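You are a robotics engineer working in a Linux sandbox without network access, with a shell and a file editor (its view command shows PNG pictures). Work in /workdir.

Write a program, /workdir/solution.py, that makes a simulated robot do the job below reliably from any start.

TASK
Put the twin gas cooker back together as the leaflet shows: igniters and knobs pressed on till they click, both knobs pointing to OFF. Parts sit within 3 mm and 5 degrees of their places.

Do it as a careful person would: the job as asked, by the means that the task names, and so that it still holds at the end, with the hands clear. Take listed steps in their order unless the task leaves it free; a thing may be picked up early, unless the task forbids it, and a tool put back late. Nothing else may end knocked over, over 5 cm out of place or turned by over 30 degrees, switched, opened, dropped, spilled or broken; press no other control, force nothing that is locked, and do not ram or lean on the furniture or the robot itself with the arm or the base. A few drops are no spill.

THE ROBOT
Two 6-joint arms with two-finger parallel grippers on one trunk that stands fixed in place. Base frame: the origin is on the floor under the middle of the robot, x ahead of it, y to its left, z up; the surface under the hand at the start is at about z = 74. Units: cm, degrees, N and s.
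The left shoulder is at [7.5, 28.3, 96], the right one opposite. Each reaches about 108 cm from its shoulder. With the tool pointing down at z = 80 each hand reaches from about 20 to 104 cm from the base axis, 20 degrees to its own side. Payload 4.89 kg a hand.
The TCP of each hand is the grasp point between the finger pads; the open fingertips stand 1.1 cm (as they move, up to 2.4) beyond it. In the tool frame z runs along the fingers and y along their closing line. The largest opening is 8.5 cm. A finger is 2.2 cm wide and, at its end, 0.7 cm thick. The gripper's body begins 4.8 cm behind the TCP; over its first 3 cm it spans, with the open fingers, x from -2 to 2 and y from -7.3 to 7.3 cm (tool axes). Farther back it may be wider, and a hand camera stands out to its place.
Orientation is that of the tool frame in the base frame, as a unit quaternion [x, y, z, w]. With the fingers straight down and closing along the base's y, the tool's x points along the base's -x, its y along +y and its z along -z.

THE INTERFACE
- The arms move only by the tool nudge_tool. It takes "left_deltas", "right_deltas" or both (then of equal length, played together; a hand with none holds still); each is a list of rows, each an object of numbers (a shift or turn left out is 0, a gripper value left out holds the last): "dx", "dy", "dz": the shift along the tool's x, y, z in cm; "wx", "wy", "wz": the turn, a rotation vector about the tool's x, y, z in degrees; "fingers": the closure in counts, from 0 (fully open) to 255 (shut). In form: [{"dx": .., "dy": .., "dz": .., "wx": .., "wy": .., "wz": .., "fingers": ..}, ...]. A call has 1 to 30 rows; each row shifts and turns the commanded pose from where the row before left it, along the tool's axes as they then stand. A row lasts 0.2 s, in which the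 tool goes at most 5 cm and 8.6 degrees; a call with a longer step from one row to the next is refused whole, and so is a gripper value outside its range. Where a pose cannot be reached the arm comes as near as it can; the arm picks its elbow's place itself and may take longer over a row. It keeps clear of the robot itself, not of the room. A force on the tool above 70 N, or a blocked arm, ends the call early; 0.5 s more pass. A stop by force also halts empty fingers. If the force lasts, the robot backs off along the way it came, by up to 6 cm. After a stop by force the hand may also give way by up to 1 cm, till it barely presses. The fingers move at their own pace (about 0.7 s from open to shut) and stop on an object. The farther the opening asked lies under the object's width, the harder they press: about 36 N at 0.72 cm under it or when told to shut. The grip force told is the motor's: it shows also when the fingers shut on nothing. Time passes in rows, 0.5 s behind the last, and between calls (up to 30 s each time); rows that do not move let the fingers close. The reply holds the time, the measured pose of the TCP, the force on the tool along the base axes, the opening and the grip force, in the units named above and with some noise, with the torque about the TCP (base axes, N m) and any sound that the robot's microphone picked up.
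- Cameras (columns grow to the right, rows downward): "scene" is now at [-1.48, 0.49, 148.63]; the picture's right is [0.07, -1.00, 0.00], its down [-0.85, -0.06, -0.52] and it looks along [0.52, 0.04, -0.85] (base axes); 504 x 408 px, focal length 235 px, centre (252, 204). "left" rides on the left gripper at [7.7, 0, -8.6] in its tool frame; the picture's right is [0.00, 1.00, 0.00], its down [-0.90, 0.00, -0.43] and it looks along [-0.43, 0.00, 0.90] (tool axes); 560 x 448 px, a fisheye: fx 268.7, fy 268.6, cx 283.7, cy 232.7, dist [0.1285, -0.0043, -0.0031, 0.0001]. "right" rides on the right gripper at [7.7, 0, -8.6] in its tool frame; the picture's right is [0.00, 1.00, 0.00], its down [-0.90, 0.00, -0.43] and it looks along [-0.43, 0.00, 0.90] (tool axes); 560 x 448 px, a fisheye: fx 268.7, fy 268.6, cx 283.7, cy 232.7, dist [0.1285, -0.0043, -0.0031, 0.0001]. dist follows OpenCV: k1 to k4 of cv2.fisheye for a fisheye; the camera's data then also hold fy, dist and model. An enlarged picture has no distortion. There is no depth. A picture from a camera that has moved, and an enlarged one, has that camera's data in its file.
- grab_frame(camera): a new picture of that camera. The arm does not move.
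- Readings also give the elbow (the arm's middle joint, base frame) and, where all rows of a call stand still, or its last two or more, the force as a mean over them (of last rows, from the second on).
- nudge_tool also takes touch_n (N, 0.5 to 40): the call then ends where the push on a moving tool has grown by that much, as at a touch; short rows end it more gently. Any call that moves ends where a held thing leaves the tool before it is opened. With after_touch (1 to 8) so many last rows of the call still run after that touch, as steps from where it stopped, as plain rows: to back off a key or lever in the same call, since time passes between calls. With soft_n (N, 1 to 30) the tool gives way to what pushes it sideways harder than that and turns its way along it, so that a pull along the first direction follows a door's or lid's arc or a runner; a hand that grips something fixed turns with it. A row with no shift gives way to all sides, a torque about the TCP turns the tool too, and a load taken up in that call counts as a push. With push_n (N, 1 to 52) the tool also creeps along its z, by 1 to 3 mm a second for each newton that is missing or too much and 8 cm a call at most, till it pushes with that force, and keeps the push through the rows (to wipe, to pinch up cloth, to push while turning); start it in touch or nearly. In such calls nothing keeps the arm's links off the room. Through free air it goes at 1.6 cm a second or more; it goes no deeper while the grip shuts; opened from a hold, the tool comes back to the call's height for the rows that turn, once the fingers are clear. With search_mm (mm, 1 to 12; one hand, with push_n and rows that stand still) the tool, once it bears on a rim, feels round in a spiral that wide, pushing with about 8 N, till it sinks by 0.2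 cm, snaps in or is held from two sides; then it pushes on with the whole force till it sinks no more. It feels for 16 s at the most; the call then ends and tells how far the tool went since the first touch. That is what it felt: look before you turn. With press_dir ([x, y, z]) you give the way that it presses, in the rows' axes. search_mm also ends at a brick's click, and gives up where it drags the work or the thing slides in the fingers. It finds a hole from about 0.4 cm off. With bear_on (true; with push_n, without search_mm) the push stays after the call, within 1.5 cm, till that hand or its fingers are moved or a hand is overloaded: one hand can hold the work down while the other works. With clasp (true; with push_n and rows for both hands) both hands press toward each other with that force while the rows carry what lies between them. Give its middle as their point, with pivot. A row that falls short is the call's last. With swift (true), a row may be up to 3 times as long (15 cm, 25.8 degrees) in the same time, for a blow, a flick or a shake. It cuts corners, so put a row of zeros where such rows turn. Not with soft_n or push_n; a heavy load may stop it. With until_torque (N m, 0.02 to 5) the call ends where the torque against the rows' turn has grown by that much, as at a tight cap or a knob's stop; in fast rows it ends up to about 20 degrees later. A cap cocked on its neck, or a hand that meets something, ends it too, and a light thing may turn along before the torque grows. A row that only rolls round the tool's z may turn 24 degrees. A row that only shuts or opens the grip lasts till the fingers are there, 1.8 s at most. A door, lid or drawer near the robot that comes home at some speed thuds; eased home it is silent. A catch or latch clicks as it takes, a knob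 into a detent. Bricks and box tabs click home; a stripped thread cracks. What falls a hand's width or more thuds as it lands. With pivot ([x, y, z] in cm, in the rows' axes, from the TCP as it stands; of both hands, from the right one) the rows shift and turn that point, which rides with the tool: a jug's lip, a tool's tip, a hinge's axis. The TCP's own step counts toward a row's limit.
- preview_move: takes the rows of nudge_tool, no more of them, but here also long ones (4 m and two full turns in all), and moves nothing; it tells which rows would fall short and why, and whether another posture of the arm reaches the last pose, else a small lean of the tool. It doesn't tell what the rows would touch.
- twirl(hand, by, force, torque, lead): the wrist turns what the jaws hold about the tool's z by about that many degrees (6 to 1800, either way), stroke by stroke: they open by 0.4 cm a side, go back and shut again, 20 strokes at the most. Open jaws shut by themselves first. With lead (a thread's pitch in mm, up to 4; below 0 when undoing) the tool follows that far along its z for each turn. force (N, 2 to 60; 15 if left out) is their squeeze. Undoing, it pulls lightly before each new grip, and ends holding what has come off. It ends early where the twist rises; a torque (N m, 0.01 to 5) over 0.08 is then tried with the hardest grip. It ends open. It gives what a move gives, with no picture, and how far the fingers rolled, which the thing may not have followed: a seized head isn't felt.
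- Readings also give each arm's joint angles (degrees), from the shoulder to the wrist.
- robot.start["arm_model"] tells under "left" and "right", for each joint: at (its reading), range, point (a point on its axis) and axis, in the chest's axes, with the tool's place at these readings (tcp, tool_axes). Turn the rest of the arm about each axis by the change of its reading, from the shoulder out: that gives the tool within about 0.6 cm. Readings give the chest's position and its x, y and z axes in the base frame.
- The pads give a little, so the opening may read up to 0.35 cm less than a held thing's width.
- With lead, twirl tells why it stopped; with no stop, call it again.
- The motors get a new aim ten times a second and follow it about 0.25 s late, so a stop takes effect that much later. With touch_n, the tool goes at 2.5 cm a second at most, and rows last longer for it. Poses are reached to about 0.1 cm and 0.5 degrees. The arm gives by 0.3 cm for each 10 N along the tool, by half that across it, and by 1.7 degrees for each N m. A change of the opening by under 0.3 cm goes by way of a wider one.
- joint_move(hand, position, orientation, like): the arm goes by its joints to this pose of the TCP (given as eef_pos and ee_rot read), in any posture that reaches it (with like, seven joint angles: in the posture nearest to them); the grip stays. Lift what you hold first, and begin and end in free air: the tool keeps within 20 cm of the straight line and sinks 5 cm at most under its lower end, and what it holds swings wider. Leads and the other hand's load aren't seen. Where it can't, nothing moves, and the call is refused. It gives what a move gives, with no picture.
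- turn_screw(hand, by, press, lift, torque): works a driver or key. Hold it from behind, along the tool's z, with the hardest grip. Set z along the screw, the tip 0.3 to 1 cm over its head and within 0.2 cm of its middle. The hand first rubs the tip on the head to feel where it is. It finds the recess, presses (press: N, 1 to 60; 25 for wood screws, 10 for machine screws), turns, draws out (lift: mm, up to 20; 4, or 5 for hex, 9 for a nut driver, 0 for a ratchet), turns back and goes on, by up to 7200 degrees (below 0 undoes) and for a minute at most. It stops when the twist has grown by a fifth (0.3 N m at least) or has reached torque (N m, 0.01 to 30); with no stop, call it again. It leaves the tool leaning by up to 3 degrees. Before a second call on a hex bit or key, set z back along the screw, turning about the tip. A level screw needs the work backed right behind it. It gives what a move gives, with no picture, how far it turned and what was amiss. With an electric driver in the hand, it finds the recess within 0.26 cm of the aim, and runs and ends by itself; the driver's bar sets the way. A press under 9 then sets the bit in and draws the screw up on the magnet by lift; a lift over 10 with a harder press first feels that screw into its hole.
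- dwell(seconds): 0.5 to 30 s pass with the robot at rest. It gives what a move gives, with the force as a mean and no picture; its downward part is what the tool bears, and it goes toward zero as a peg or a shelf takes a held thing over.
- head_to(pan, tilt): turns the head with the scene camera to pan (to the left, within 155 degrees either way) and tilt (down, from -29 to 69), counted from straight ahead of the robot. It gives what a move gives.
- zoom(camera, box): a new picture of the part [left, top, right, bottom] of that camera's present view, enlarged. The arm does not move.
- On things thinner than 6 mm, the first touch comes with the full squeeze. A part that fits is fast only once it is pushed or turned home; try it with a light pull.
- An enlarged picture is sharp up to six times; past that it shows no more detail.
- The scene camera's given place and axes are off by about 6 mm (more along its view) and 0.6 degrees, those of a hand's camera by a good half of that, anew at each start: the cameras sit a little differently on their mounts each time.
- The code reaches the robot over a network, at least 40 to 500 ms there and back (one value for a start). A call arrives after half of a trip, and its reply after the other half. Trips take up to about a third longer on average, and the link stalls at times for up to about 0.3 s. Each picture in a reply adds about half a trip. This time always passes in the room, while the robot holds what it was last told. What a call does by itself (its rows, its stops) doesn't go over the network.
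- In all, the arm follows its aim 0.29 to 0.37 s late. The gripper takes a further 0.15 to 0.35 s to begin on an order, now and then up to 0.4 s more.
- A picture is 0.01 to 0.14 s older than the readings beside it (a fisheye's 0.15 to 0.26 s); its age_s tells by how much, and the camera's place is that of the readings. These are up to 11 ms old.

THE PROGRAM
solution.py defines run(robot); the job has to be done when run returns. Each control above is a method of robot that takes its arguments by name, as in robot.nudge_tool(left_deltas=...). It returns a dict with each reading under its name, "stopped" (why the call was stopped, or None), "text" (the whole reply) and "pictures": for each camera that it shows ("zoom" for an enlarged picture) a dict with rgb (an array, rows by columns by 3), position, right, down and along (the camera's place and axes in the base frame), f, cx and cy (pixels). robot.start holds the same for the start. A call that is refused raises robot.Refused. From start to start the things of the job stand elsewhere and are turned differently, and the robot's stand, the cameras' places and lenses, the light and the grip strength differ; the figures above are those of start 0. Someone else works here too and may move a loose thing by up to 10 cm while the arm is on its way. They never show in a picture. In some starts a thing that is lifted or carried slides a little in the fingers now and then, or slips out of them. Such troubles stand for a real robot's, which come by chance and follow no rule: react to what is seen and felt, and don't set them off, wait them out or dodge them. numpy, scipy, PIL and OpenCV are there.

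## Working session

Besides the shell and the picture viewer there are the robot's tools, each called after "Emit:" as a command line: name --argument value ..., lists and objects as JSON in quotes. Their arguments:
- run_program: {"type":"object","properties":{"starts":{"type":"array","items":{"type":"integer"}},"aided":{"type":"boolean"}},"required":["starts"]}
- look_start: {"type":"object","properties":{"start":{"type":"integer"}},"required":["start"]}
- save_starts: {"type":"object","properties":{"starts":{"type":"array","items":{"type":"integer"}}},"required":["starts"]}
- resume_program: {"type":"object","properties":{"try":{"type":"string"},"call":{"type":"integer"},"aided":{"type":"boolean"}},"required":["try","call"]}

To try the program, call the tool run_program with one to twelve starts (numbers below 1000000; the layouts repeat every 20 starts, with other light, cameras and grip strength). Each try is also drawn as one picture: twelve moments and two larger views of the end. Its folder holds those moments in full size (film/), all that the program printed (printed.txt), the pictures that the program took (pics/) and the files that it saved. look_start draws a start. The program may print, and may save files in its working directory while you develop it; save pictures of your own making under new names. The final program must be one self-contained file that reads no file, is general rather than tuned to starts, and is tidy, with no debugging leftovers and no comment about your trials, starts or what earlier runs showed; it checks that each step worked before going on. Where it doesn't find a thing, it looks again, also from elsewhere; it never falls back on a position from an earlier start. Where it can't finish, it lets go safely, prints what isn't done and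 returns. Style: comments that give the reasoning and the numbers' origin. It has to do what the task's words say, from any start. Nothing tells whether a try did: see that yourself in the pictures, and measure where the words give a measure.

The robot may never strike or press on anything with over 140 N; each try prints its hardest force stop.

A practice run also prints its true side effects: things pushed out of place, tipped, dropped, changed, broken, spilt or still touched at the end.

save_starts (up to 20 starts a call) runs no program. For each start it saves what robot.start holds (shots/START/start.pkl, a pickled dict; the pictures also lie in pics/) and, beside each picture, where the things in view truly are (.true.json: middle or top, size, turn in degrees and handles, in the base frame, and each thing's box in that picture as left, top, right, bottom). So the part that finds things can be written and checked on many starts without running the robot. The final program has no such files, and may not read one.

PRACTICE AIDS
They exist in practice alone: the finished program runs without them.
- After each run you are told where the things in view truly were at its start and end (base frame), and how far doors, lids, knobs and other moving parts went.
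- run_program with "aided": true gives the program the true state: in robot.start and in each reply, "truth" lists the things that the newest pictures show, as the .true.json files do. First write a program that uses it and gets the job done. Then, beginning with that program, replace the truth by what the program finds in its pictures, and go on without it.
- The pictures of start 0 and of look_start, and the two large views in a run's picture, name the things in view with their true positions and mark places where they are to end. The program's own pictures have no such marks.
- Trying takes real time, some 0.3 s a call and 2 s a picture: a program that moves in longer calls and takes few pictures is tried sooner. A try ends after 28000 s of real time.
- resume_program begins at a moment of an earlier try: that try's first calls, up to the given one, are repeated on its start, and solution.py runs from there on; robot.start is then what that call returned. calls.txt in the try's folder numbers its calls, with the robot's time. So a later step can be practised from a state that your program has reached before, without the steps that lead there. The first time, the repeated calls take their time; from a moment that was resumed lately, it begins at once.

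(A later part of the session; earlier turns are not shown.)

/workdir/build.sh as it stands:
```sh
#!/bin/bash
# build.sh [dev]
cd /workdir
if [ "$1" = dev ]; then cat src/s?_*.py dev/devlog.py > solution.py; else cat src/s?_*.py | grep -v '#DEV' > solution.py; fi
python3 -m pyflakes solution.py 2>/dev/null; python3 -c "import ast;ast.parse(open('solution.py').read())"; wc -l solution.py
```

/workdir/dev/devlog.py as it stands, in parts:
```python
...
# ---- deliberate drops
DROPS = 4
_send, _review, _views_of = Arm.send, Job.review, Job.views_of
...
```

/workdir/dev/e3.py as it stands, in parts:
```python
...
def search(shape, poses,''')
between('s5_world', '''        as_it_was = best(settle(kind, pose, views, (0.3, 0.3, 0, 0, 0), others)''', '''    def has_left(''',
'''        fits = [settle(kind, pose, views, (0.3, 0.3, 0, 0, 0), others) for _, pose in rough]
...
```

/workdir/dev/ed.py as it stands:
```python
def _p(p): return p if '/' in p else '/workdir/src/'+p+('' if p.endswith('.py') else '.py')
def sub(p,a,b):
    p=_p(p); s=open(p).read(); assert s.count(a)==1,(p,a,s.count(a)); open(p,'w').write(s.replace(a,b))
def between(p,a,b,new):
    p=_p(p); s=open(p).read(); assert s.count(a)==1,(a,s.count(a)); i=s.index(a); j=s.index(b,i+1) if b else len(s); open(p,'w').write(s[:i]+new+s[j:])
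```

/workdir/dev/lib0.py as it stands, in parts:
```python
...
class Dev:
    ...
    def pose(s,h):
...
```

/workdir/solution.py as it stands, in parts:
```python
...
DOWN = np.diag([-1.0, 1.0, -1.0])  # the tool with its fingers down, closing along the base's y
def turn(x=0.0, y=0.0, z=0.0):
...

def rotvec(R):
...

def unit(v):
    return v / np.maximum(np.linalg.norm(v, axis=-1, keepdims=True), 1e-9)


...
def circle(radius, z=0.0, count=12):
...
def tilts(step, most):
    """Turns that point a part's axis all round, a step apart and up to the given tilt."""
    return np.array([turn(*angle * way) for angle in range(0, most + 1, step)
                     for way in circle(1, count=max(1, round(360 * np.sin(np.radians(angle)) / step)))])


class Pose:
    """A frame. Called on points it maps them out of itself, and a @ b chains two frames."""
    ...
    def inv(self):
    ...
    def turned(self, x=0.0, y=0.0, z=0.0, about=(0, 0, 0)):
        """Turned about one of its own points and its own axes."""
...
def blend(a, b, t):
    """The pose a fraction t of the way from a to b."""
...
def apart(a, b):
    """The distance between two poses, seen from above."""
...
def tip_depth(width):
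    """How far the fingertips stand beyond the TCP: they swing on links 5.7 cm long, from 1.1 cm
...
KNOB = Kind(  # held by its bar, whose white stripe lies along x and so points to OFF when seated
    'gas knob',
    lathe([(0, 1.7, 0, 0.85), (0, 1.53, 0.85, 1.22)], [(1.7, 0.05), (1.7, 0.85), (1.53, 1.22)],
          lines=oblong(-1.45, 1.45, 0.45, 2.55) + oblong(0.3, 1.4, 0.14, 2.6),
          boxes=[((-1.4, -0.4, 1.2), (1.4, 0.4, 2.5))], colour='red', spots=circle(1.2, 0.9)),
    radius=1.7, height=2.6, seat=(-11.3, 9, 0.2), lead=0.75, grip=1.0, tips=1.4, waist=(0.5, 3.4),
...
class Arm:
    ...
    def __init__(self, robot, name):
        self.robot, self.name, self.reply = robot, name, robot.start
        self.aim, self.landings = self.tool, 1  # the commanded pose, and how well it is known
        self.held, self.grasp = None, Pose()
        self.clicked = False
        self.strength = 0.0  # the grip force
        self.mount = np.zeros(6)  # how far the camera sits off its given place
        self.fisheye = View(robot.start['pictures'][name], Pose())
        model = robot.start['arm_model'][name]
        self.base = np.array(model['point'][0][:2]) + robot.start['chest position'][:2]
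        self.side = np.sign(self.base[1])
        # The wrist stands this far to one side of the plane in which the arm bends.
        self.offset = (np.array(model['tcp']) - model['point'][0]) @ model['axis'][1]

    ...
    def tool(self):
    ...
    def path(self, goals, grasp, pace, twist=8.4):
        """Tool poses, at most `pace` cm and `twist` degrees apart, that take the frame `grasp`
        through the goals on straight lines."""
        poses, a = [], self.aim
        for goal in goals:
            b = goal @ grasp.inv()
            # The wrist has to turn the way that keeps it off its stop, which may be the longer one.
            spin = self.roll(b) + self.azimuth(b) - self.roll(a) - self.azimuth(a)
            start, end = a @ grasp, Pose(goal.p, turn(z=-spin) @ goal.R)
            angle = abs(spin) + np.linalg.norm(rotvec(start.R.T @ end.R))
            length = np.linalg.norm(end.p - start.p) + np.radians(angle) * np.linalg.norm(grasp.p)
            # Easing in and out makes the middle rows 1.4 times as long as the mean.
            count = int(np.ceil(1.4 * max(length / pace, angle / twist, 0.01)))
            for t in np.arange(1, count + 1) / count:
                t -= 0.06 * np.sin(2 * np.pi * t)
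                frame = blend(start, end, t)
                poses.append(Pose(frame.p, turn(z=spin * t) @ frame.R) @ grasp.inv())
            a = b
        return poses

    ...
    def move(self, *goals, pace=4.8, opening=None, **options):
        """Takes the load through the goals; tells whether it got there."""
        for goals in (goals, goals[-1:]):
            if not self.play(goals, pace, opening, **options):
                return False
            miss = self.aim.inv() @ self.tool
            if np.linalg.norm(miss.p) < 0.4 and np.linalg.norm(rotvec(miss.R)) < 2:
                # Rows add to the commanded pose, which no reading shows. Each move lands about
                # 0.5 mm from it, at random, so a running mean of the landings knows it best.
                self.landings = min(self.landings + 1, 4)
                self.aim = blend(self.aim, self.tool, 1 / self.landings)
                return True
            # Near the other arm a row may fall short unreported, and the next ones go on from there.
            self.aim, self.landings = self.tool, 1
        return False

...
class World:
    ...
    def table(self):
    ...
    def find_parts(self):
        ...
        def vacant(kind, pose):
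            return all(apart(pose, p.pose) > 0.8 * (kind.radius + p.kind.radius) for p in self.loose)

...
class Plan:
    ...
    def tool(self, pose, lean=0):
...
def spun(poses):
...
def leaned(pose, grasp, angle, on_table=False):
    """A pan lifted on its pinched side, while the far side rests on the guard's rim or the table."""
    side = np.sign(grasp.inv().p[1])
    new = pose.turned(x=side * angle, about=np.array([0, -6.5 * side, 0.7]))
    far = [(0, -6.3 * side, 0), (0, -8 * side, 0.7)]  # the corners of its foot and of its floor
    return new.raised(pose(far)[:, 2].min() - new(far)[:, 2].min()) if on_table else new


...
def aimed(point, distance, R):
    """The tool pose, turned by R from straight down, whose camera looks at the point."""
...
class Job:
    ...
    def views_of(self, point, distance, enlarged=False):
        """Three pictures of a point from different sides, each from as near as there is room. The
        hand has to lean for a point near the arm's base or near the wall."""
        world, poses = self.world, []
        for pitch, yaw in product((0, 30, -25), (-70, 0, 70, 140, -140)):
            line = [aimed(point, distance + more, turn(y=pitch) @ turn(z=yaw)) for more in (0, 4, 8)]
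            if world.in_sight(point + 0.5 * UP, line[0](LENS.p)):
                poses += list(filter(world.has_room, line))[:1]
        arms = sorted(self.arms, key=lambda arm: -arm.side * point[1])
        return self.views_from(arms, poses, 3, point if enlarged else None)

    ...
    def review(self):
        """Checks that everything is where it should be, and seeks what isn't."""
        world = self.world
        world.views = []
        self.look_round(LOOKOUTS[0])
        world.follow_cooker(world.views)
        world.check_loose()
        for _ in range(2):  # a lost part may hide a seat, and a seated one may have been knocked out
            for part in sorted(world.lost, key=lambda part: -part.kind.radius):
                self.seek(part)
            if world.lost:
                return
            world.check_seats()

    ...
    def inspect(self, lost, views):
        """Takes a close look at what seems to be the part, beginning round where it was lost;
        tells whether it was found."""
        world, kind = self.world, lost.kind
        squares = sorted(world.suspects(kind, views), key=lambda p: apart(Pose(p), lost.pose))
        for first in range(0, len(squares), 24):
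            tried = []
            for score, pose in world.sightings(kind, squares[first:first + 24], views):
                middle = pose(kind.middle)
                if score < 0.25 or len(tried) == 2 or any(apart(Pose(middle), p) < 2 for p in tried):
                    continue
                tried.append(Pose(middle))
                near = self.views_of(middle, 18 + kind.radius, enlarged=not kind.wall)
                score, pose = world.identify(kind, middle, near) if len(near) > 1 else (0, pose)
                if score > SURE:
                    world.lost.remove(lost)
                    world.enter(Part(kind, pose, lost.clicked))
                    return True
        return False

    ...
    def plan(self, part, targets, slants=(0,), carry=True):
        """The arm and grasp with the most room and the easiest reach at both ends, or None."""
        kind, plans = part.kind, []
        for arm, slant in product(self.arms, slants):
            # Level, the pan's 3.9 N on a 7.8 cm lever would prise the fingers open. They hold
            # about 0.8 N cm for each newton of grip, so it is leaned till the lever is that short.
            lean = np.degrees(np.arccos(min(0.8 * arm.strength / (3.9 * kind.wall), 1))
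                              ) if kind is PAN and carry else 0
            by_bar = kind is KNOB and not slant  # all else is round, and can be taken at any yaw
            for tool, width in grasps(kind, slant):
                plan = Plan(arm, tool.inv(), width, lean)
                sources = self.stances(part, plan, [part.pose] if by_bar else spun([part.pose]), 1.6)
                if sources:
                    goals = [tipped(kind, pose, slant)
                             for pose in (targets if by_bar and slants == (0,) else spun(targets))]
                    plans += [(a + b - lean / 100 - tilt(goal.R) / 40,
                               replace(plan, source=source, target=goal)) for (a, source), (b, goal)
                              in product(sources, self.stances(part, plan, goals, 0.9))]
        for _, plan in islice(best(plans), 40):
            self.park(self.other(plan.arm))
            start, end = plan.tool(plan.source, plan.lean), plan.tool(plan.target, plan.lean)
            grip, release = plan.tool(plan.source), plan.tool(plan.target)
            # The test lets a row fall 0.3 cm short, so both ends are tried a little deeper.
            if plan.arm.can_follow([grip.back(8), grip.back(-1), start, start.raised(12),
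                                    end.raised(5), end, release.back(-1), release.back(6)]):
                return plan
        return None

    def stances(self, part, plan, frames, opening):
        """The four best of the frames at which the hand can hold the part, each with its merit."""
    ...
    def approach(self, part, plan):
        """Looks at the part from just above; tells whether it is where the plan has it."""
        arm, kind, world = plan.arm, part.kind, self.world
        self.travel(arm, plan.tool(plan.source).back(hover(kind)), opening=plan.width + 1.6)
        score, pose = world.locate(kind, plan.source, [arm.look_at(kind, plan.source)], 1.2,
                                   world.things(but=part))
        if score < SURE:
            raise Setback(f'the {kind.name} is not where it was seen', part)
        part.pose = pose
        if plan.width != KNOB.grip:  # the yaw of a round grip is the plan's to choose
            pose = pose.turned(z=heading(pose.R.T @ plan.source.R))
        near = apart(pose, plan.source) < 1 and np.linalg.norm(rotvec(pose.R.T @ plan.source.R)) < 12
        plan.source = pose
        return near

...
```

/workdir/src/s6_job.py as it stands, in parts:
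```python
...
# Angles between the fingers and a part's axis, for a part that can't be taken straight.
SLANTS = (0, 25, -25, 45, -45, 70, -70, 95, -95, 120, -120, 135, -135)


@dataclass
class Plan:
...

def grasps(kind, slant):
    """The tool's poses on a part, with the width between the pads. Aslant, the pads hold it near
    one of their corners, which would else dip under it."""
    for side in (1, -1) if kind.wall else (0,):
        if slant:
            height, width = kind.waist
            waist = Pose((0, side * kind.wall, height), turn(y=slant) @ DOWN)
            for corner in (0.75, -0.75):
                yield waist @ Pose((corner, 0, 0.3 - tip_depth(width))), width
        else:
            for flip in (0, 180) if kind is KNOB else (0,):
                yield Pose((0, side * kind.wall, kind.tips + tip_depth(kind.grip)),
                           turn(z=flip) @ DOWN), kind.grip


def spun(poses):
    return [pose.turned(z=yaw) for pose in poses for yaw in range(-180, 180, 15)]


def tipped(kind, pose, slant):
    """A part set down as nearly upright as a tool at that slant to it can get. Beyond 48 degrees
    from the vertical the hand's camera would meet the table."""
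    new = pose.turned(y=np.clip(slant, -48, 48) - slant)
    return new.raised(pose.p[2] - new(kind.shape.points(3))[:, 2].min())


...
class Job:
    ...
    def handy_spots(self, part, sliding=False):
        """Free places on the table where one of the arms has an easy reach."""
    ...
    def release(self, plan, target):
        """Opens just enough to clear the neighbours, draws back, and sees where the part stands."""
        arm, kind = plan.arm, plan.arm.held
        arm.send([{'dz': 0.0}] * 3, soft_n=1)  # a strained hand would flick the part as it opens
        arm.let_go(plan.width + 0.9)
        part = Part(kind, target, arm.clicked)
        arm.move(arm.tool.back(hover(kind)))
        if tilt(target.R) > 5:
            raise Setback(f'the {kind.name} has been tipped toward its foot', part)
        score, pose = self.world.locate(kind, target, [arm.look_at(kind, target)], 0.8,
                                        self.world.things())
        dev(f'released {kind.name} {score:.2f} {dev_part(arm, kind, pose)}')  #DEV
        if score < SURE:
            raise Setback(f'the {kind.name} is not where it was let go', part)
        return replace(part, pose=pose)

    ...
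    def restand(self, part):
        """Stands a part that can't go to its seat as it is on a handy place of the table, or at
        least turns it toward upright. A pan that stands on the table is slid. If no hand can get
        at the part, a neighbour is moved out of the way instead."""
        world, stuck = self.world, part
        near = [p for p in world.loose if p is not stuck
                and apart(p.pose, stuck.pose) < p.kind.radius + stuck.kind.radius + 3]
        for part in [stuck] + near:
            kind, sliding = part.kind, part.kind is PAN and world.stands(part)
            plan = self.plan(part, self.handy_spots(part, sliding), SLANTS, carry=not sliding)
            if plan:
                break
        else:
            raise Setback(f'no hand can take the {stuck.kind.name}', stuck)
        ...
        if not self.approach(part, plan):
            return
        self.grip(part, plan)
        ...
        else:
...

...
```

```bash
cd /workdir/dev; cat > e7.py <<'EOF'
from ed import *
sub('s1_geo', '''    return np.array([turn(*angle * way) for angle in range(0, most + 1, step)
                     for way in circle(1, count=max(1, round(360 * np.sin(np.radians(angle)) / step)))])
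''', '''    angles = np.arange(0, most + 1, step)
    counts = np.maximum(np.round(360 * np.sin(np.radians(angles)) / step), 1).astype(int)
    return np.array([turn(*angle * way)
                     for angle, count in zip(angles, counts) for way in circle(1, count=count)])
''')
sub('s1_geo', '''def unit(v):''', '''def between(a, b):
    """The angle of the turn from one orientation to another."""
    return np.linalg.norm(rotvec(a.T @ b))


def unit(v):''')
sub('s4_arm', "# Near the other arm a row may fall short unreported, and the next ones go on from there.", "# Near the other arm a row may fall short unreported; the next ones go on from there.")
sub('s4_arm', "angle = abs(spin) + np.linalg.norm(rotvec(start.R.T @ end.R))", "angle = abs(spin) + between(start.R, end.R)")
sub('s4_arm', '''            miss = self.aim.inv() @ self.tool
            if np.linalg.norm(miss.p) < 0.4 and np.linalg.norm(rotvec(miss.R)) < 2:''', '''            miss = self.aim.inv() @ self.tool  #DEV
            if np.linalg.norm(self.aim.p - self.tool.p) < 0.4 and between(self.aim.R, self.tool.R) < 2:''')
sub('s4_arm', '''            if np.linalg.norm(self.aim.p - self.tool.p) < 0.4 and between(self.aim.R, self.tool.R) < 2:''', '''            tool = self.tool
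            if np.linalg.norm(self.aim.p - tool.p) < 0.4 and between(self.aim.R, tool.R) < 2:''')
sub('s4_arm', '''                self.aim = blend(self.aim, self.tool, 1 / self.landings)''', '''                self.aim = blend(self.aim, tool, 1 / self.landings)''')
sub('s4_arm', '''            self.aim, self.landings = self.tool, 1
        return False''', '''            self.aim, self.landings = tool, 1
        return False''')
sub('s5_world', '''            return all(apart(pose, p.pose) > 0.8 * (kind.radius + p.kind.radius) for p in self.loose)''',
'''            return all(apart(pose, part.pose) > 0.8 * (kind.radius + part.kind.radius)
                       for part in self.loose)''')
sub('s6_job', "A pan lifted on its pinched side, while the far side rests on the guard's rim or the table.", "A pan lifted on its pinched side, its far side resting on the guard's rim or the table.")
sub('s6_job', '''            line = [aimed(point, distance + more, turn(y=pitch) @ turn(z=yaw)) for more in (0, 4, 8)]''',
'''            R = turn(y=pitch) @ turn(z=yaw)
            line = [aimed(point, distance + more, R) for more in (0, 4, 8)]''')
sub('s6_job', "# a lost part may hide a seat, and a seated one may have been knocked out", "# a lost part may hide a seat, or may have knocked another out")
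sub('s6_job', '''                if score < 0.25 or len(tried) == 2 or any(apart(Pose(middle), p) < 2 for p in tried):
                    continue
                tried.append(Pose(middle))''', '''                again = any(apart(Pose(middle), place) < 2 for place in tried)
                if score < 0.25 or again or len(tried) == 2:
                    continue
                tried.append(Pose(middle))''')
sub('s6_job', '''                sources = self.stances(part, plan, [part.pose] if by_bar else spun([part.pose]), 1.6)''',
'''                frames = [part.pose] if by_bar else spun([part.pose])
                sources = self.stances(part, plan, frames, 1.6)''')
sub('s6_job', "np.linalg.norm(rotvec(pose.R.T @ plan.source.R)) < 12", "between(pose.R, plan.source.R) < 12")
EOF
python3 e7.py; cd ..; ./build.sh; awk 'length>100{print FILENAME":"FNR": "length": "$0}' solution.py; ./build.sh dev; sed -i 's/^DROPS = 4/DROPS = 0/' solution.py; cd dev; (time timeout 550 python3 -u mock.py 5 lyingigniter) 2>&1 | tail -22
```

```text
1700 solution.py
1801 solution.py
sighted spark igniter 0.54 [47.  10.2 74.7] err [-0.05  0.06 -0.04] tilt 84.1/89 z [74.8]
inspected spark igniter 0.68 n=3 [47.1 10.2 74.7] err [-0.02  0.02 -0.01] tilt 90.6/89 z [74.8]
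Not done: the right spark igniter, the left spark igniter, the right burner base, the left burner base, the right flame ring, the left flame ring, the right burner cap, the left burner cap, the right wind guard, the left wind guard, the right crepe pan, the left crepe pan, the right gas knob, the left gas knob.
calls 174 sim 515 real 400 left events []
WRONG burner base [-21.1   0.1  -5. ] 0.0
WRONG flame ring [-3.3 23.2 -5. ] 0.0
WRONG burner cap [ 7.8 27.7 -5. ] 0.0
WRONG wind guard [-15.9  39.6  -5. ] 0.0
WRONG crepe pan [12.  40.3 -5. ] 0.0
WRONG burner base [-22.  -25.2  -5. ] 0.0
WRONG flame ring [  5.6 -26.8  -5. ] 0.0
WRONG burner cap [-13.6 -23.7  -5. ] 0.0
WRONG wind guard [ 18.6 -43.   -5. ] 8.537736462515939e-07
WRONG crepe pan [-14.9 -41.   -5. ] 0.0
WRONG spark igniter [-10.6  28.1  -5. ] 0.0
WRONG gas knob [-21.7  11.6  -5. ] 0.0
WRONG spark igniter [-18.4   16.37  -4.25] 89.99999999999999
WRONG gas knob [ -1.6 -26.7  -5. ] 0.0

real	6m40.674s
user	7m35.923s
sys	0m16.065s
```

```bash
cd /workdir/dev; ls -t | head -5; grep -n "chdir\|log" mock.py | head; f=$(ls -t /tmp/mock*/log.txt mock*/log.txt 2>/dev/null | head -1); echo $f; grep -E "^(SETBACK|RESTAND|==|sighted|inspected|LEFT|MISS|close|released)" $f | cut -c1-160 | head -30
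```

```text
e7.py
devlog.py
e6.py
e5.py
e4.py
3:os.makedirs('/tmp/mock',exist_ok=True); os.chdir('/tmp/mock')
/tmp/mock/log.txt
== spark igniter -1 right yaws 30 15 lean 0
close spark igniter 0.82 moved 0.02 err [ 0.   -0.02 -0.  ] tilt 0.0/0 z [74.0]
SETBACK the spark igniter slipped out of the fingers
sighted spark igniter 0.54 [47.  10.3 74.7] err [-0.05  0.07 -0.03] tilt 84.1/89 z [74.8]
inspected spark igniter 0.68 n=3 [47.1 10.2 74.8] err [-0.02  0.02  0.  ] tilt 89.8/89 z [74.8]
SETBACK no hand can take the spark igniter
sighted spark igniter 0.54 [47.  10.3 74.7] err [-0.05  0.07 -0.04] tilt 84.2/89 z [74.8]
inspected spark igniter 0.68 n=3 [47.1 10.2 74.7] err [-0.02  0.02 -0.01] tilt 89.8/89 z [74.8]
SETBACK no hand can take the spark igniter
sighted spark igniter 0.54 [47.  10.3 74.7] err [-0.05  0.07 -0.04] tilt 84.1/89 z [74.8]
inspected spark igniter 0.69 n=3 [47.1 10.2 74.7] err [-0.02  0.02 -0.  ] tilt 89.9/89 z [74.8]
SETBACK no hand can take the spark igniter
sighted spark igniter 0.54 [47.  10.2 74.7] err [-0.05  0.06 -0.04] tilt 84.2/89 z [74.8]
inspected spark igniter 0.68 n=3 [47.1 10.2 74.8] err [-0.03  0.03  0.  ] tilt 90.4/89 z [74.8]
SETBACK no hand can take the spark igniter
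sighted spark igniter 0.54 [47.  10.3 74.7] err [-0.05  0.07 -0.04] tilt 84.1/89 z [74.8]
inspected spark igniter 0.69 n=3 [47.1 10.2 74.7] err [-0.02  0.03 -0.  ] tilt 90.6/89 z [74.8]
SETBACK no hand can take the spark igniter
sighted spark igniter 0.54 [47.  10.3 74.7] err [-0.05  0.07 -0.04] tilt 84.1/89 z [74.8]
inspected spark igniter 0.69 n=3 [47.1 10.2 74.7] err [-0.02  0.03 -0.  ] tilt 90.6/89 z [74.8]
SETBACK no hand can take the spark igniter
sighted spark igniter 0.54 [47.  10.2 74.7] err [-0.05  0.06 -0.04] tilt 84.3/89 z [74.8]
inspected spark igniter 0.69 n=3 [47.1 10.2 74.8] err [-0.02  0.02  0.01] tilt 90.1/89 z [74.8]
SETBACK no hand can take the spark igniter
sighted spark igniter 0.54 [47.  10.2 74.7] err [-0.05  0.05 -0.02] tilt 84.4/89 z [74.8]
inspected spark igniter 0.69 n=3 [47.1 10.2 74.8] err [-0.02  0.02  0.01] tilt 89.9/89 z [74.8]
SETBACK no hand can take the spark igniter
sighted spark igniter 0.54 [47.  10.3 74.7] err [-0.05  0.07 -0.05] tilt 84.0/89 z [74.8]
inspected spark igniter 0.69 n=3 [47.1 10.2 74.7] err [-0.03  0.02 -0.  ] tilt 90.0/89 z [74.8]
SETBACK no hand can take the spark igniter
```

```bash
cd /workdir/dev; cat > e8.py <<'EOF'
from ed import *
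sub('s6_job', '''SLANTS = (0, 25, -25, 45, -45, 70, -70, 95, -95, 120, -120, 135, -135)
''', '''SLANTS = (0, 25, -25, 45, -45, 70, -70, 95, -95, 120, -120, 135, -135)
# One that lies close along the cooker's side leaves room for the fingers only at its two ends.
ENDWISE = 'endwise'
''')
between('s6_job', '''def grasps(kind, slant):''', '''def spun(''', '''def grasps(kind, slant):
    """The tool's poses on a part, with the width between the pads. Unless it is taken straight,
    the pads hold it near one of their corners, which would else dip under it."""
    def by_corners(pose, width):
        return [(pose @ Pose((x, 0, 0.3 - tip_depth(width))), width) for x in (0.75, -0.75)]

    sides = (kind.wall, -kind.wall) if kind.wall else (0,)
    if slant is ENDWISE:
        return [] if kind.wall else by_corners(Pose(kind.middle, turn(x=90) @ DOWN), kind.height)
    if slant:
        height, width = kind.waist
        return [grasp for y in sides
                for grasp in by_corners(Pose((0, y, height), turn(y=slant) @ DOWN), width)]
    return [(Pose((0, y, kind.tips + tip_depth(kind.grip)), turn(z=flip) @ DOWN), kind.grip)
            for y in sides for flip in ((0, 180) if kind is KNOB else (0,))]


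''')
sub('s6_job', '''    new = pose.turned(y=np.clip(slant, -48, 48) - slant)
''', '''    new = pose.turned(x=-90) if slant is ENDWISE else pose.turned(y=np.clip(slant, -48, 48) - slant)
''')
sub('s6_job', "self.handy_spots(part, sliding), SLANTS, carry=not sliding)", "spots, (*SLANTS, ENDWISE), carry=not sliding)")
sub('s6_job', '''            plan = self.plan(part, spots,''', '''            spots = self.handy_spots(part, sliding)
            plan = self.plan(part, spots,''')
sub('s6_job', "has been tipped toward its foot", "has been moved, but isn\\'t upright yet")
EOF
python3 e8.py; cd ..; sed -i "s/f'the {kind.name} has been moved, but isn\\\\'t upright yet'/f'the {kind.name} has been moved but is not upright yet'/" src/s6_job.py; grep -n "upright yet" src/s6_job.py; ./build.sh dev; sed -i 's/^DROPS = 4/DROPS = 0/' solution.py; cd dev; (time timeout 550 python3 -u mock.py 5 lyingigniter) 2>&1 | tail -22
```

```text
448:            raise Setback(f'the {kind.name} has been moved but is not upright yet', part)
1806 solution.py
sighted spark igniter 0.54 [47.  10.2 74.7] err [-0.05  0.06 -0.04] tilt 84.1/89 z [74.8]
inspected spark igniter 0.68 n=3 [47.1 10.2 74.7] err [-0.02  0.02 -0.01] tilt 90.6/89 z [74.8]
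Not done: the right spark igniter, the left spark igniter, the right burner base, the left burner base, the right flame ring, the left flame ring, the right burner cap, the left burner cap, the right wind guard, the left wind guard, the right crepe pan, the left crepe pan, the right gas knob, the left gas knob.
calls 174 sim 515 real 410 left events []
WRONG burner base [-21.1   0.1  -5. ] 0.0
WRONG flame ring [-3.3 23.2 -5. ] 0.0
WRONG burner cap [ 7.8 27.7 -5. ] 0.0
WRONG wind guard [-15.9  39.6  -5. ] 0.0
WRONG crepe pan [12.  40.3 -5. ] 0.0
WRONG burner base [-22.  -25.2  -5. ] 0.0
WRONG flame ring [  5.6 -26.8  -5. ] 0.0
WRONG burner cap [-13.6 -23.7  -5. ] 0.0
WRONG wind guard [ 18.6 -43.   -5. ] 8.537736462515939e-07
WRONG crepe pan [-14.9 -41.   -5. ] 0.0
WRONG spark igniter [-10.6  28.1  -5. ] 0.0
WRONG gas knob [-21.7  11.6  -5. ] 0.0
WRONG spark igniter [-18.4   16.37  -4.25] 89.99999999999999
WRONG gas knob [ -1.6 -26.7  -5. ] 0.0

real	6m50.976s
user	7m44.321s
sys	0m17.084s
```

```bash
cd /workdir/dev; cat mock.py | cut -c1-220
```

```text
"""Kinematic mock for flow tests: python3 mock.py layout [event ...]"""
import sys,os,pickle,json,glob,time
os.makedirs('/tmp/mock',exist_ok=True); os.chdir('/tmp/mock')
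exec(compile(open('/workdir/solution.py').read(),'solution.py','exec'))
layout=int(sys.argv[1]); events=sys.argv[2:]
st=pickle.load(open(f'/workdir/shots/{layout}/start.pkl','rb'))
T={(t['name'],*t['centre']):t for f in glob.glob(f'/workdir/shots/{layout}/pics/*.true.json') for t in json.load(open(f))['things']}.values()
b=[t for t in T if t['name']=='cooker body'][0]; R=turn(z=b['yaw']+90); CK=[Pose(np.array([*b['centre'][:2],79])+R@(2,0,0),R)]
PARTS=[Part(k,Pose([*t['centre'][:2],74],turn(z=t['yaw']+90))) for t in T for k in ORDER if k.name==t['name']]
COL={IGNITER:(200,195,190),BASE:(170,165,160),RING:(150,115,40),CAP:(32,30,29),GUARD:(110,125,105),PAN:(36,34,33),KNOB:(150,25,25)}
rng=np.random.default_rng(1)
def render(cam,f,c,size,dist=None):
    u,v=np.meshgrid(np.arange(size[0])+.5-c[0],np.arange(size[1])+.5-c[1]); u=u/f[0]; v=v/f[1]
    if dist is None: d=np.dstack([u,v,np.ones_like(u)])
    else:
        r=np.hypot(u,v)+1e-9; A=np.linspace(0,1.5,300); a=np.interp(r,A*np.polyval([*dist[::-1],1],A*A),A); d=np.dstack([np.sin(a)*u/r,np.sin(a)*v/r,np.cos(a)])
    D=unit(d.reshape(-1,3))@cam.R.T; depth=np.full(len(D),1e3); rgb=np.full((len(D),3),90.)
    t=(74-cam.p[2])/D[:,2]; P=cam.p+t[:,None]*D; m=(t>0)&(P[:,0]>15)&(P[:,0]<105)&(abs(P[:,1])<80); depth[m]=t[m]; rgb[m]=(60,110,70)
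    def thing(shape,pose,col,rad,extra=()):
        to=pose.p-cam.p; idx=np.flatnonzero(D@unit(to)>np.cos(np.arcsin(min(rad/np.linalg.norm(to),1)))) if rad<np.linalg.norm(to) else np.arange(len(D))
        e=pose.inv()(cam.p); d=D[idx]@pose.R+1e-12
        def put(t,m,shade,col=col):
            m=m&(t>0)&(t<depth[idx]); depth[idx[m]]=t[m]; rgb[idx[m]]=np.multiply(col,shade)
        for k,(box,cl) in enumerate([(b,col) for b in shape.boxes]+list(extra)):
            ends=(np.array(box)[:,None]-e)/d; en=ends.min(0); t=en.max(1); ok=t<ends.max(0).min(1)
            for ax in range(3): put(t,ok&(en.argmax(1)==ax),(.5,.65,1.0 if shape is COOKER else 1.3)[ax],cl)
        for k,(x,y,ri,ro,lo,hi) in enumerate(shape.tubes):
            ex=e[:2]-(x,y); a=(d[:,:2]**2).sum(1); bb=d[:,:2]@ex
            for z,sh in ((hi,1.25 if shape is COOKER else 1-.2*k),(lo,.8)):
                t=(z-e[2])/d[:,2]; r=np.linalg.norm(ex+t[:,None]*d[:,:2],axis=1); put(t,(r>=ri)&(r<=ro),sh)
            for r,s in ((ro,-1),(ri,1)):
                q=bb*bb-a*(ex@ex-r*r); t=(-bb+s*np.sqrt(np.maximum(q,0)))/a; z=e[2]+t*d[:,2]; put(t,(q>0)&(z>lo)&(z<hi)&(r>0),.55)
    thing(COOKER,CK[0],(150,145,140),30,[(((-14.85,-17.85,-1),(8.85,17.85,0)),(120,116,112))]+[])
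    thing(Shape([(-11.3,y,0,.7,0,.1) for y in (9,-9)]),CK[0],(30,30,30),30)
    for p in PARTS: thing(p.kind.shape,p.pose,COL[p.kind],p.kind.radius+p.kind.height,[(((.3,-.14,2.4),(1.4,.14,2.6)),(190,190,190))] if p.kind is KNOB else [])
    im=cv2.GaussianBlur(rgb.reshape(size[1],size[0],3),(0,0),.7)
    return np.clip(im+rng.normal(0,1.2,im.shape),0,255).astype(np.uint8)
def fire(name):
    if name in events: events.remove(name); print('   [event]',name); return True
class Robot:
    class Refused(Exception): pass
    def __init__(s):
        s.t=0; s.calls=0; s.tool={h:Pose(st[h+'_eef_pos'],DOWN) for h in ('left','right')}; s.w={h:8.5 for h in s.tool}; s.held={h:None for h in s.tool}; s.g={h:0 for h in s.tool}; s.snapped=set()
        s.start=dict(st); p=dict(st['pictures']['scene']); p['rgb']=cv2.resize(render(Pose(p['position']+(.5,.5,0),np.array([p['right'],p['down'],p['along']]).T),(3*p['f'],)*2,(3*p['cx'],3*p['cy']),(1512,1224)),(504,408)
    def truth(s):
        return [dict(name='cooker body',centre=CK[0]([-2,0,-1.8]).tolist(),yaw=heading(CK[0].R)-90)]+[dict(name=p.kind.name,centre=p.pose([0,0,p.kind.height/2]).tolist(),yaw=heading(p.pose.R)-90,tilt=tilt(p.pose.R),foot_
    def head_to(s,**k): pass
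    def preview_move(s,**k):
        return {'text':'ok'}
    def floor(s,p):
        q=CK[0].inv()(p.pose.p)
        if -15<q[0]<9 and abs(q[1])<18:
            off=min(np.hypot(*(q-np.multiply(p.kind.seat,(1,a,1)))[:2]) for a in (1,-1))
            if off>2: return 79
            return 79+p.kind.seat[2]+(0 if off<.3 and 'jam'+p.kind.name.split()[1] not in events else .8)
        return 74
    def nudge_tool(s,**k):
        h='left' if 'left_deltas' in k else 'right'; rows=k[h+'_deltas']; assert 0<len(rows)<=30; stopped=None; text=''; s.calls+=1
        for r in rows:
            d=np.array([r.get(a,0) for a in ('dx','dy','dz','wx','wy','wz')]); assert np.linalg.norm(d[:3])<=5 and np.linalg.norm(d[3:])<=8.6,d
            s.tool[h]=s.tool[h].changed(d); s.t+=.2
            if 'fingers' in r:
                w=(255-r['fingers'])/30
                if w>.1:
                    s.w[h]=w; s.g[h]=0
                    if s.held[h]:
                        p=s.held[h][0]; t=tilt(p.pose.R); c=p.middle; print('   [let go at tilt %.0f]'%t) if t>10 else 0
                        if t>3:
                            ax=np.r_[unit(np.cross(UP,p.pose.R[:,2]))]; R=turn(*ax*((0 if t<69 else 90 if t<111 else 180)-t))@p.pose.R; p.pose=Pose(c-R@p.kind.middle,R)
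                        p.pose=p.pose.raised(s.floor(p)-p.pose(p.kind.shape.points(1))[:,2].min())
                    s.held[h]=None
                else:
                    s.w[h]=0; s.g[h]=22
                    for p in PARTS:
                        q=p.pose.inv()(s.tool[h]([0,0,tip_depth(p.kind.grip)-.3]))
                        if abs(np.hypot(*q[:2])-p.kind.wall)<1.1 and -.6<q[2]<p.kind.height+.6: s.held[h]=(p,s.tool[h].inv()@p.pose); s.w[h]=p.kind.grip if (p.pose.R.T@s.tool[h].R)[2,2]<-.97 else p.kind.waist[1]; s.snapp
            if s.held[h]:
                p,g=s.held[h]; z0=p.pose.p[2]; p.pose=s.tool[h]@g; n=p.kind.name.split()[1]
                if 'touch_n' in k and p.pose.p[2]<s.floor(p) and tilt(p.pose.R)<8:
                    dz=s.floor(p)-p.pose.p[2]; s.tool[h]=s.tool[h].raised(dz); p.pose=p.pose.raised(dz); stopped='touch'
                    if s.floor(p)>79.5+p.kind.seat[2]: fire('jam'+n)
                    break
                if p.pose.p[2]>76.5 and np.linalg.norm(d[:2])>1:
                    for ev,R,z in (('slip',np.eye(3),0),('lying',turn(z=40)@turn(x=90),p.kind.radius),('flip',turn(x=180),p.kind.height)):
                        if fire(ev+n): p.pose=Pose([*p.pose.p[:2]+(1,1),s.floor(Part(p.kind,Pose(p.pose.p+(1,1,0))))+z],R); s.held[h]=None; s.w[h]=0; stopped='the held thing left the tool'; break
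                    if stopped: break
                    if fire('cooker'+n):
                        new=Pose(CK[0].p+(-1,2,0),CK[0].R@turn(z=4))
                        for o in PARTS:
                            if o is not p and o.pose.p[2]>78: o.pose=new@CK[0].inv()@o.pose
                        CK[0]=new
            else:
                for p in PARTS:
                    if apart(p.pose,s.tool[h])<p.kind.wall+1 and s.tool[h].p[2]<86 and fire('move'+p.kind.name.split()[1]): p.pose=Pose(p.pose.p+(-4,-3,0),p.pose.R)
        if 'push_n' in k and s.held[h]:
            p=s.held[h][0]
            if p.kind.clicks and p.pose.p[2]<79.1+p.kind.seat[2] and p not in s.snapped: text='heard: snap'; s.snapped.add(p)
        out={'stopped':stopped,'text':text,'time_s':round(s.t,1),'truth':s.truth()}
        for h,t in s.tool.items(): out.update({h+'_eef_pos':t.p.round(2).tolist(),h+'_ee_rot':Rotation.from_matrix(t.R).as_quat().tolist(),h+'_width':s.w[h],h+'_gripper_force':s.g[h],h+'_contact_force':[0,0,0],h+'_torque
        return out
    def cam(s,h): return (s.tool[h]@LENS).changed(np.array([.1,-.2,.2,.2,-.2,.1]))
    def grab_frame(s,camera):
        p=dict(s.start['pictures'][camera])
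        if camera!='scene': p['rgb']=render(s.cam(camera),(p['f'],p['fy']),(p['cx'],p['cy']),(560,448),p['dist'])
        return {'text':'','pictures':{camera:p},'truth':s.truth()}
    def zoom(s,camera,box):
        p=st['pictures'][camera]; c=(np.array(box[:2])+box[2:])/2-(p['cx'],p['cy']); r=np.linalg.norm(c)/p['f']+1e-9; c=c/r*np.tan(r/(1+.12*r*r)); k=2.4; c=224-k*c
        q=dict(f=k*p['f'],cx=c[0],cy=c[1]); q['rgb']=render(s.cam(camera),(q['f'],)*2,c,(448,448))
        return {'text':'','pictures':{'zoom':q},'truth':s.truth()}
t0=time.time(); rb=Robot(); run(rb)
print('calls',rb.calls,'sim',round(rb.t),'real',round(time.time()-t0),'left events',events)
for p in PARTS:
    q=CK[0].inv()@p.pose; e=min(np.linalg.norm(q.p-np.multiply(p.kind.seat,(1,a,1))) for a in (1,-1))
    if e>.2 or (p.kind.clicks and p not in rb.snapped): print('WRONG',p.kind.name,q.p,tilt(q.R))
```

```bash
cd /workdir; ls; ls src dev runs | head -150; cat build.sh; wc -l src/*
```

```text
build.sh
dev
pics
runs
shots
solution.py
src
start0
dev:
arm.py
ba1.py
ba2.py
cal.pkl
cal2.pkl
cal3.pkl
devlog.py
e1.py
e2.py
e3.py
e4.py
e5.py
e6.py
e7.py
e8.py
ed.py
eng.py
exp1.py
fit.py
g1.py
job0.py
keep.py
lib0.py
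mock.py
mont.py
old_solution.py
p1.py
p2.py
parts0.py
src_v1
src_v2
src_v3
t1.py
t10.py
t11.py
t12.py
t13.py
t14.py
t15.py
t16.py
t17.py
t18.py
t19.py
t2.py
t20.py
t21.py
t22.py
t23.py
t24.py
t25.py
t26.py
t27.py
t28.py
t29.py
t3.py
t30.py
t31.py
t32.py
t33.py
t34.py
t35.py
t36.py
t37.py
t4.py
t40.py
t41.py
t42.py
t43.py
t5.py
t6.py
t7.py
t8.py
t9.py
tune.py
u2.py
u3.py
u4.py
ut.py
vis0.py

runs:
002_start1
003_start0
004_start0
005_start0
006_start0
007_start0
008_start0
009_start102
009_start103
009_start104
009_start105
009_start107
009_start108
009_start109
009_start111
009_start112
009_start114
009_start115
009_start118
010_start201
011_start202
011_start203
011_start204
011_start205
011_start207
011_start208
011_start210
011_start212
011_start214
011_start216
011_start218
011_start219
012_start0
013_start205
013_start214
013_start216
013_start219
014_start301
014_start306
015_start301
015_start306
015_start314
015_start317
016_start322
016_start323
016_start324
016_start325
016_start327
016_start328
016_start329
016_start330
016_start331
016_start332
016_start333
016_start337
017_start327
018_start400
018_start415
018_start416
018_start418
019_start400
019_start415
019_start416
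019_start418
020_start500
020_start501
020_start502
020_start503
#!/bin/bash
# build.sh [dev]
cd /workdir
if [ "$1" = dev ]; then cat src/s?_*.py dev/devlog.py > solution.py; else cat src/s?_*.py | grep -v '#DEV' > solution.py; fi
python3 -m pyflakes solution.py 2>/dev/null; python3 -c "import ast;ast.parse(open('solution.py').read())"; wc -l solution.py
  230 src/s1_geo.py
  112 src/s2_things.py
  283 src/s3_see.py
  189 src/s4_arm.py
  313 src/s5_world.py
  609 src/s6_job.py
 1736 total
```

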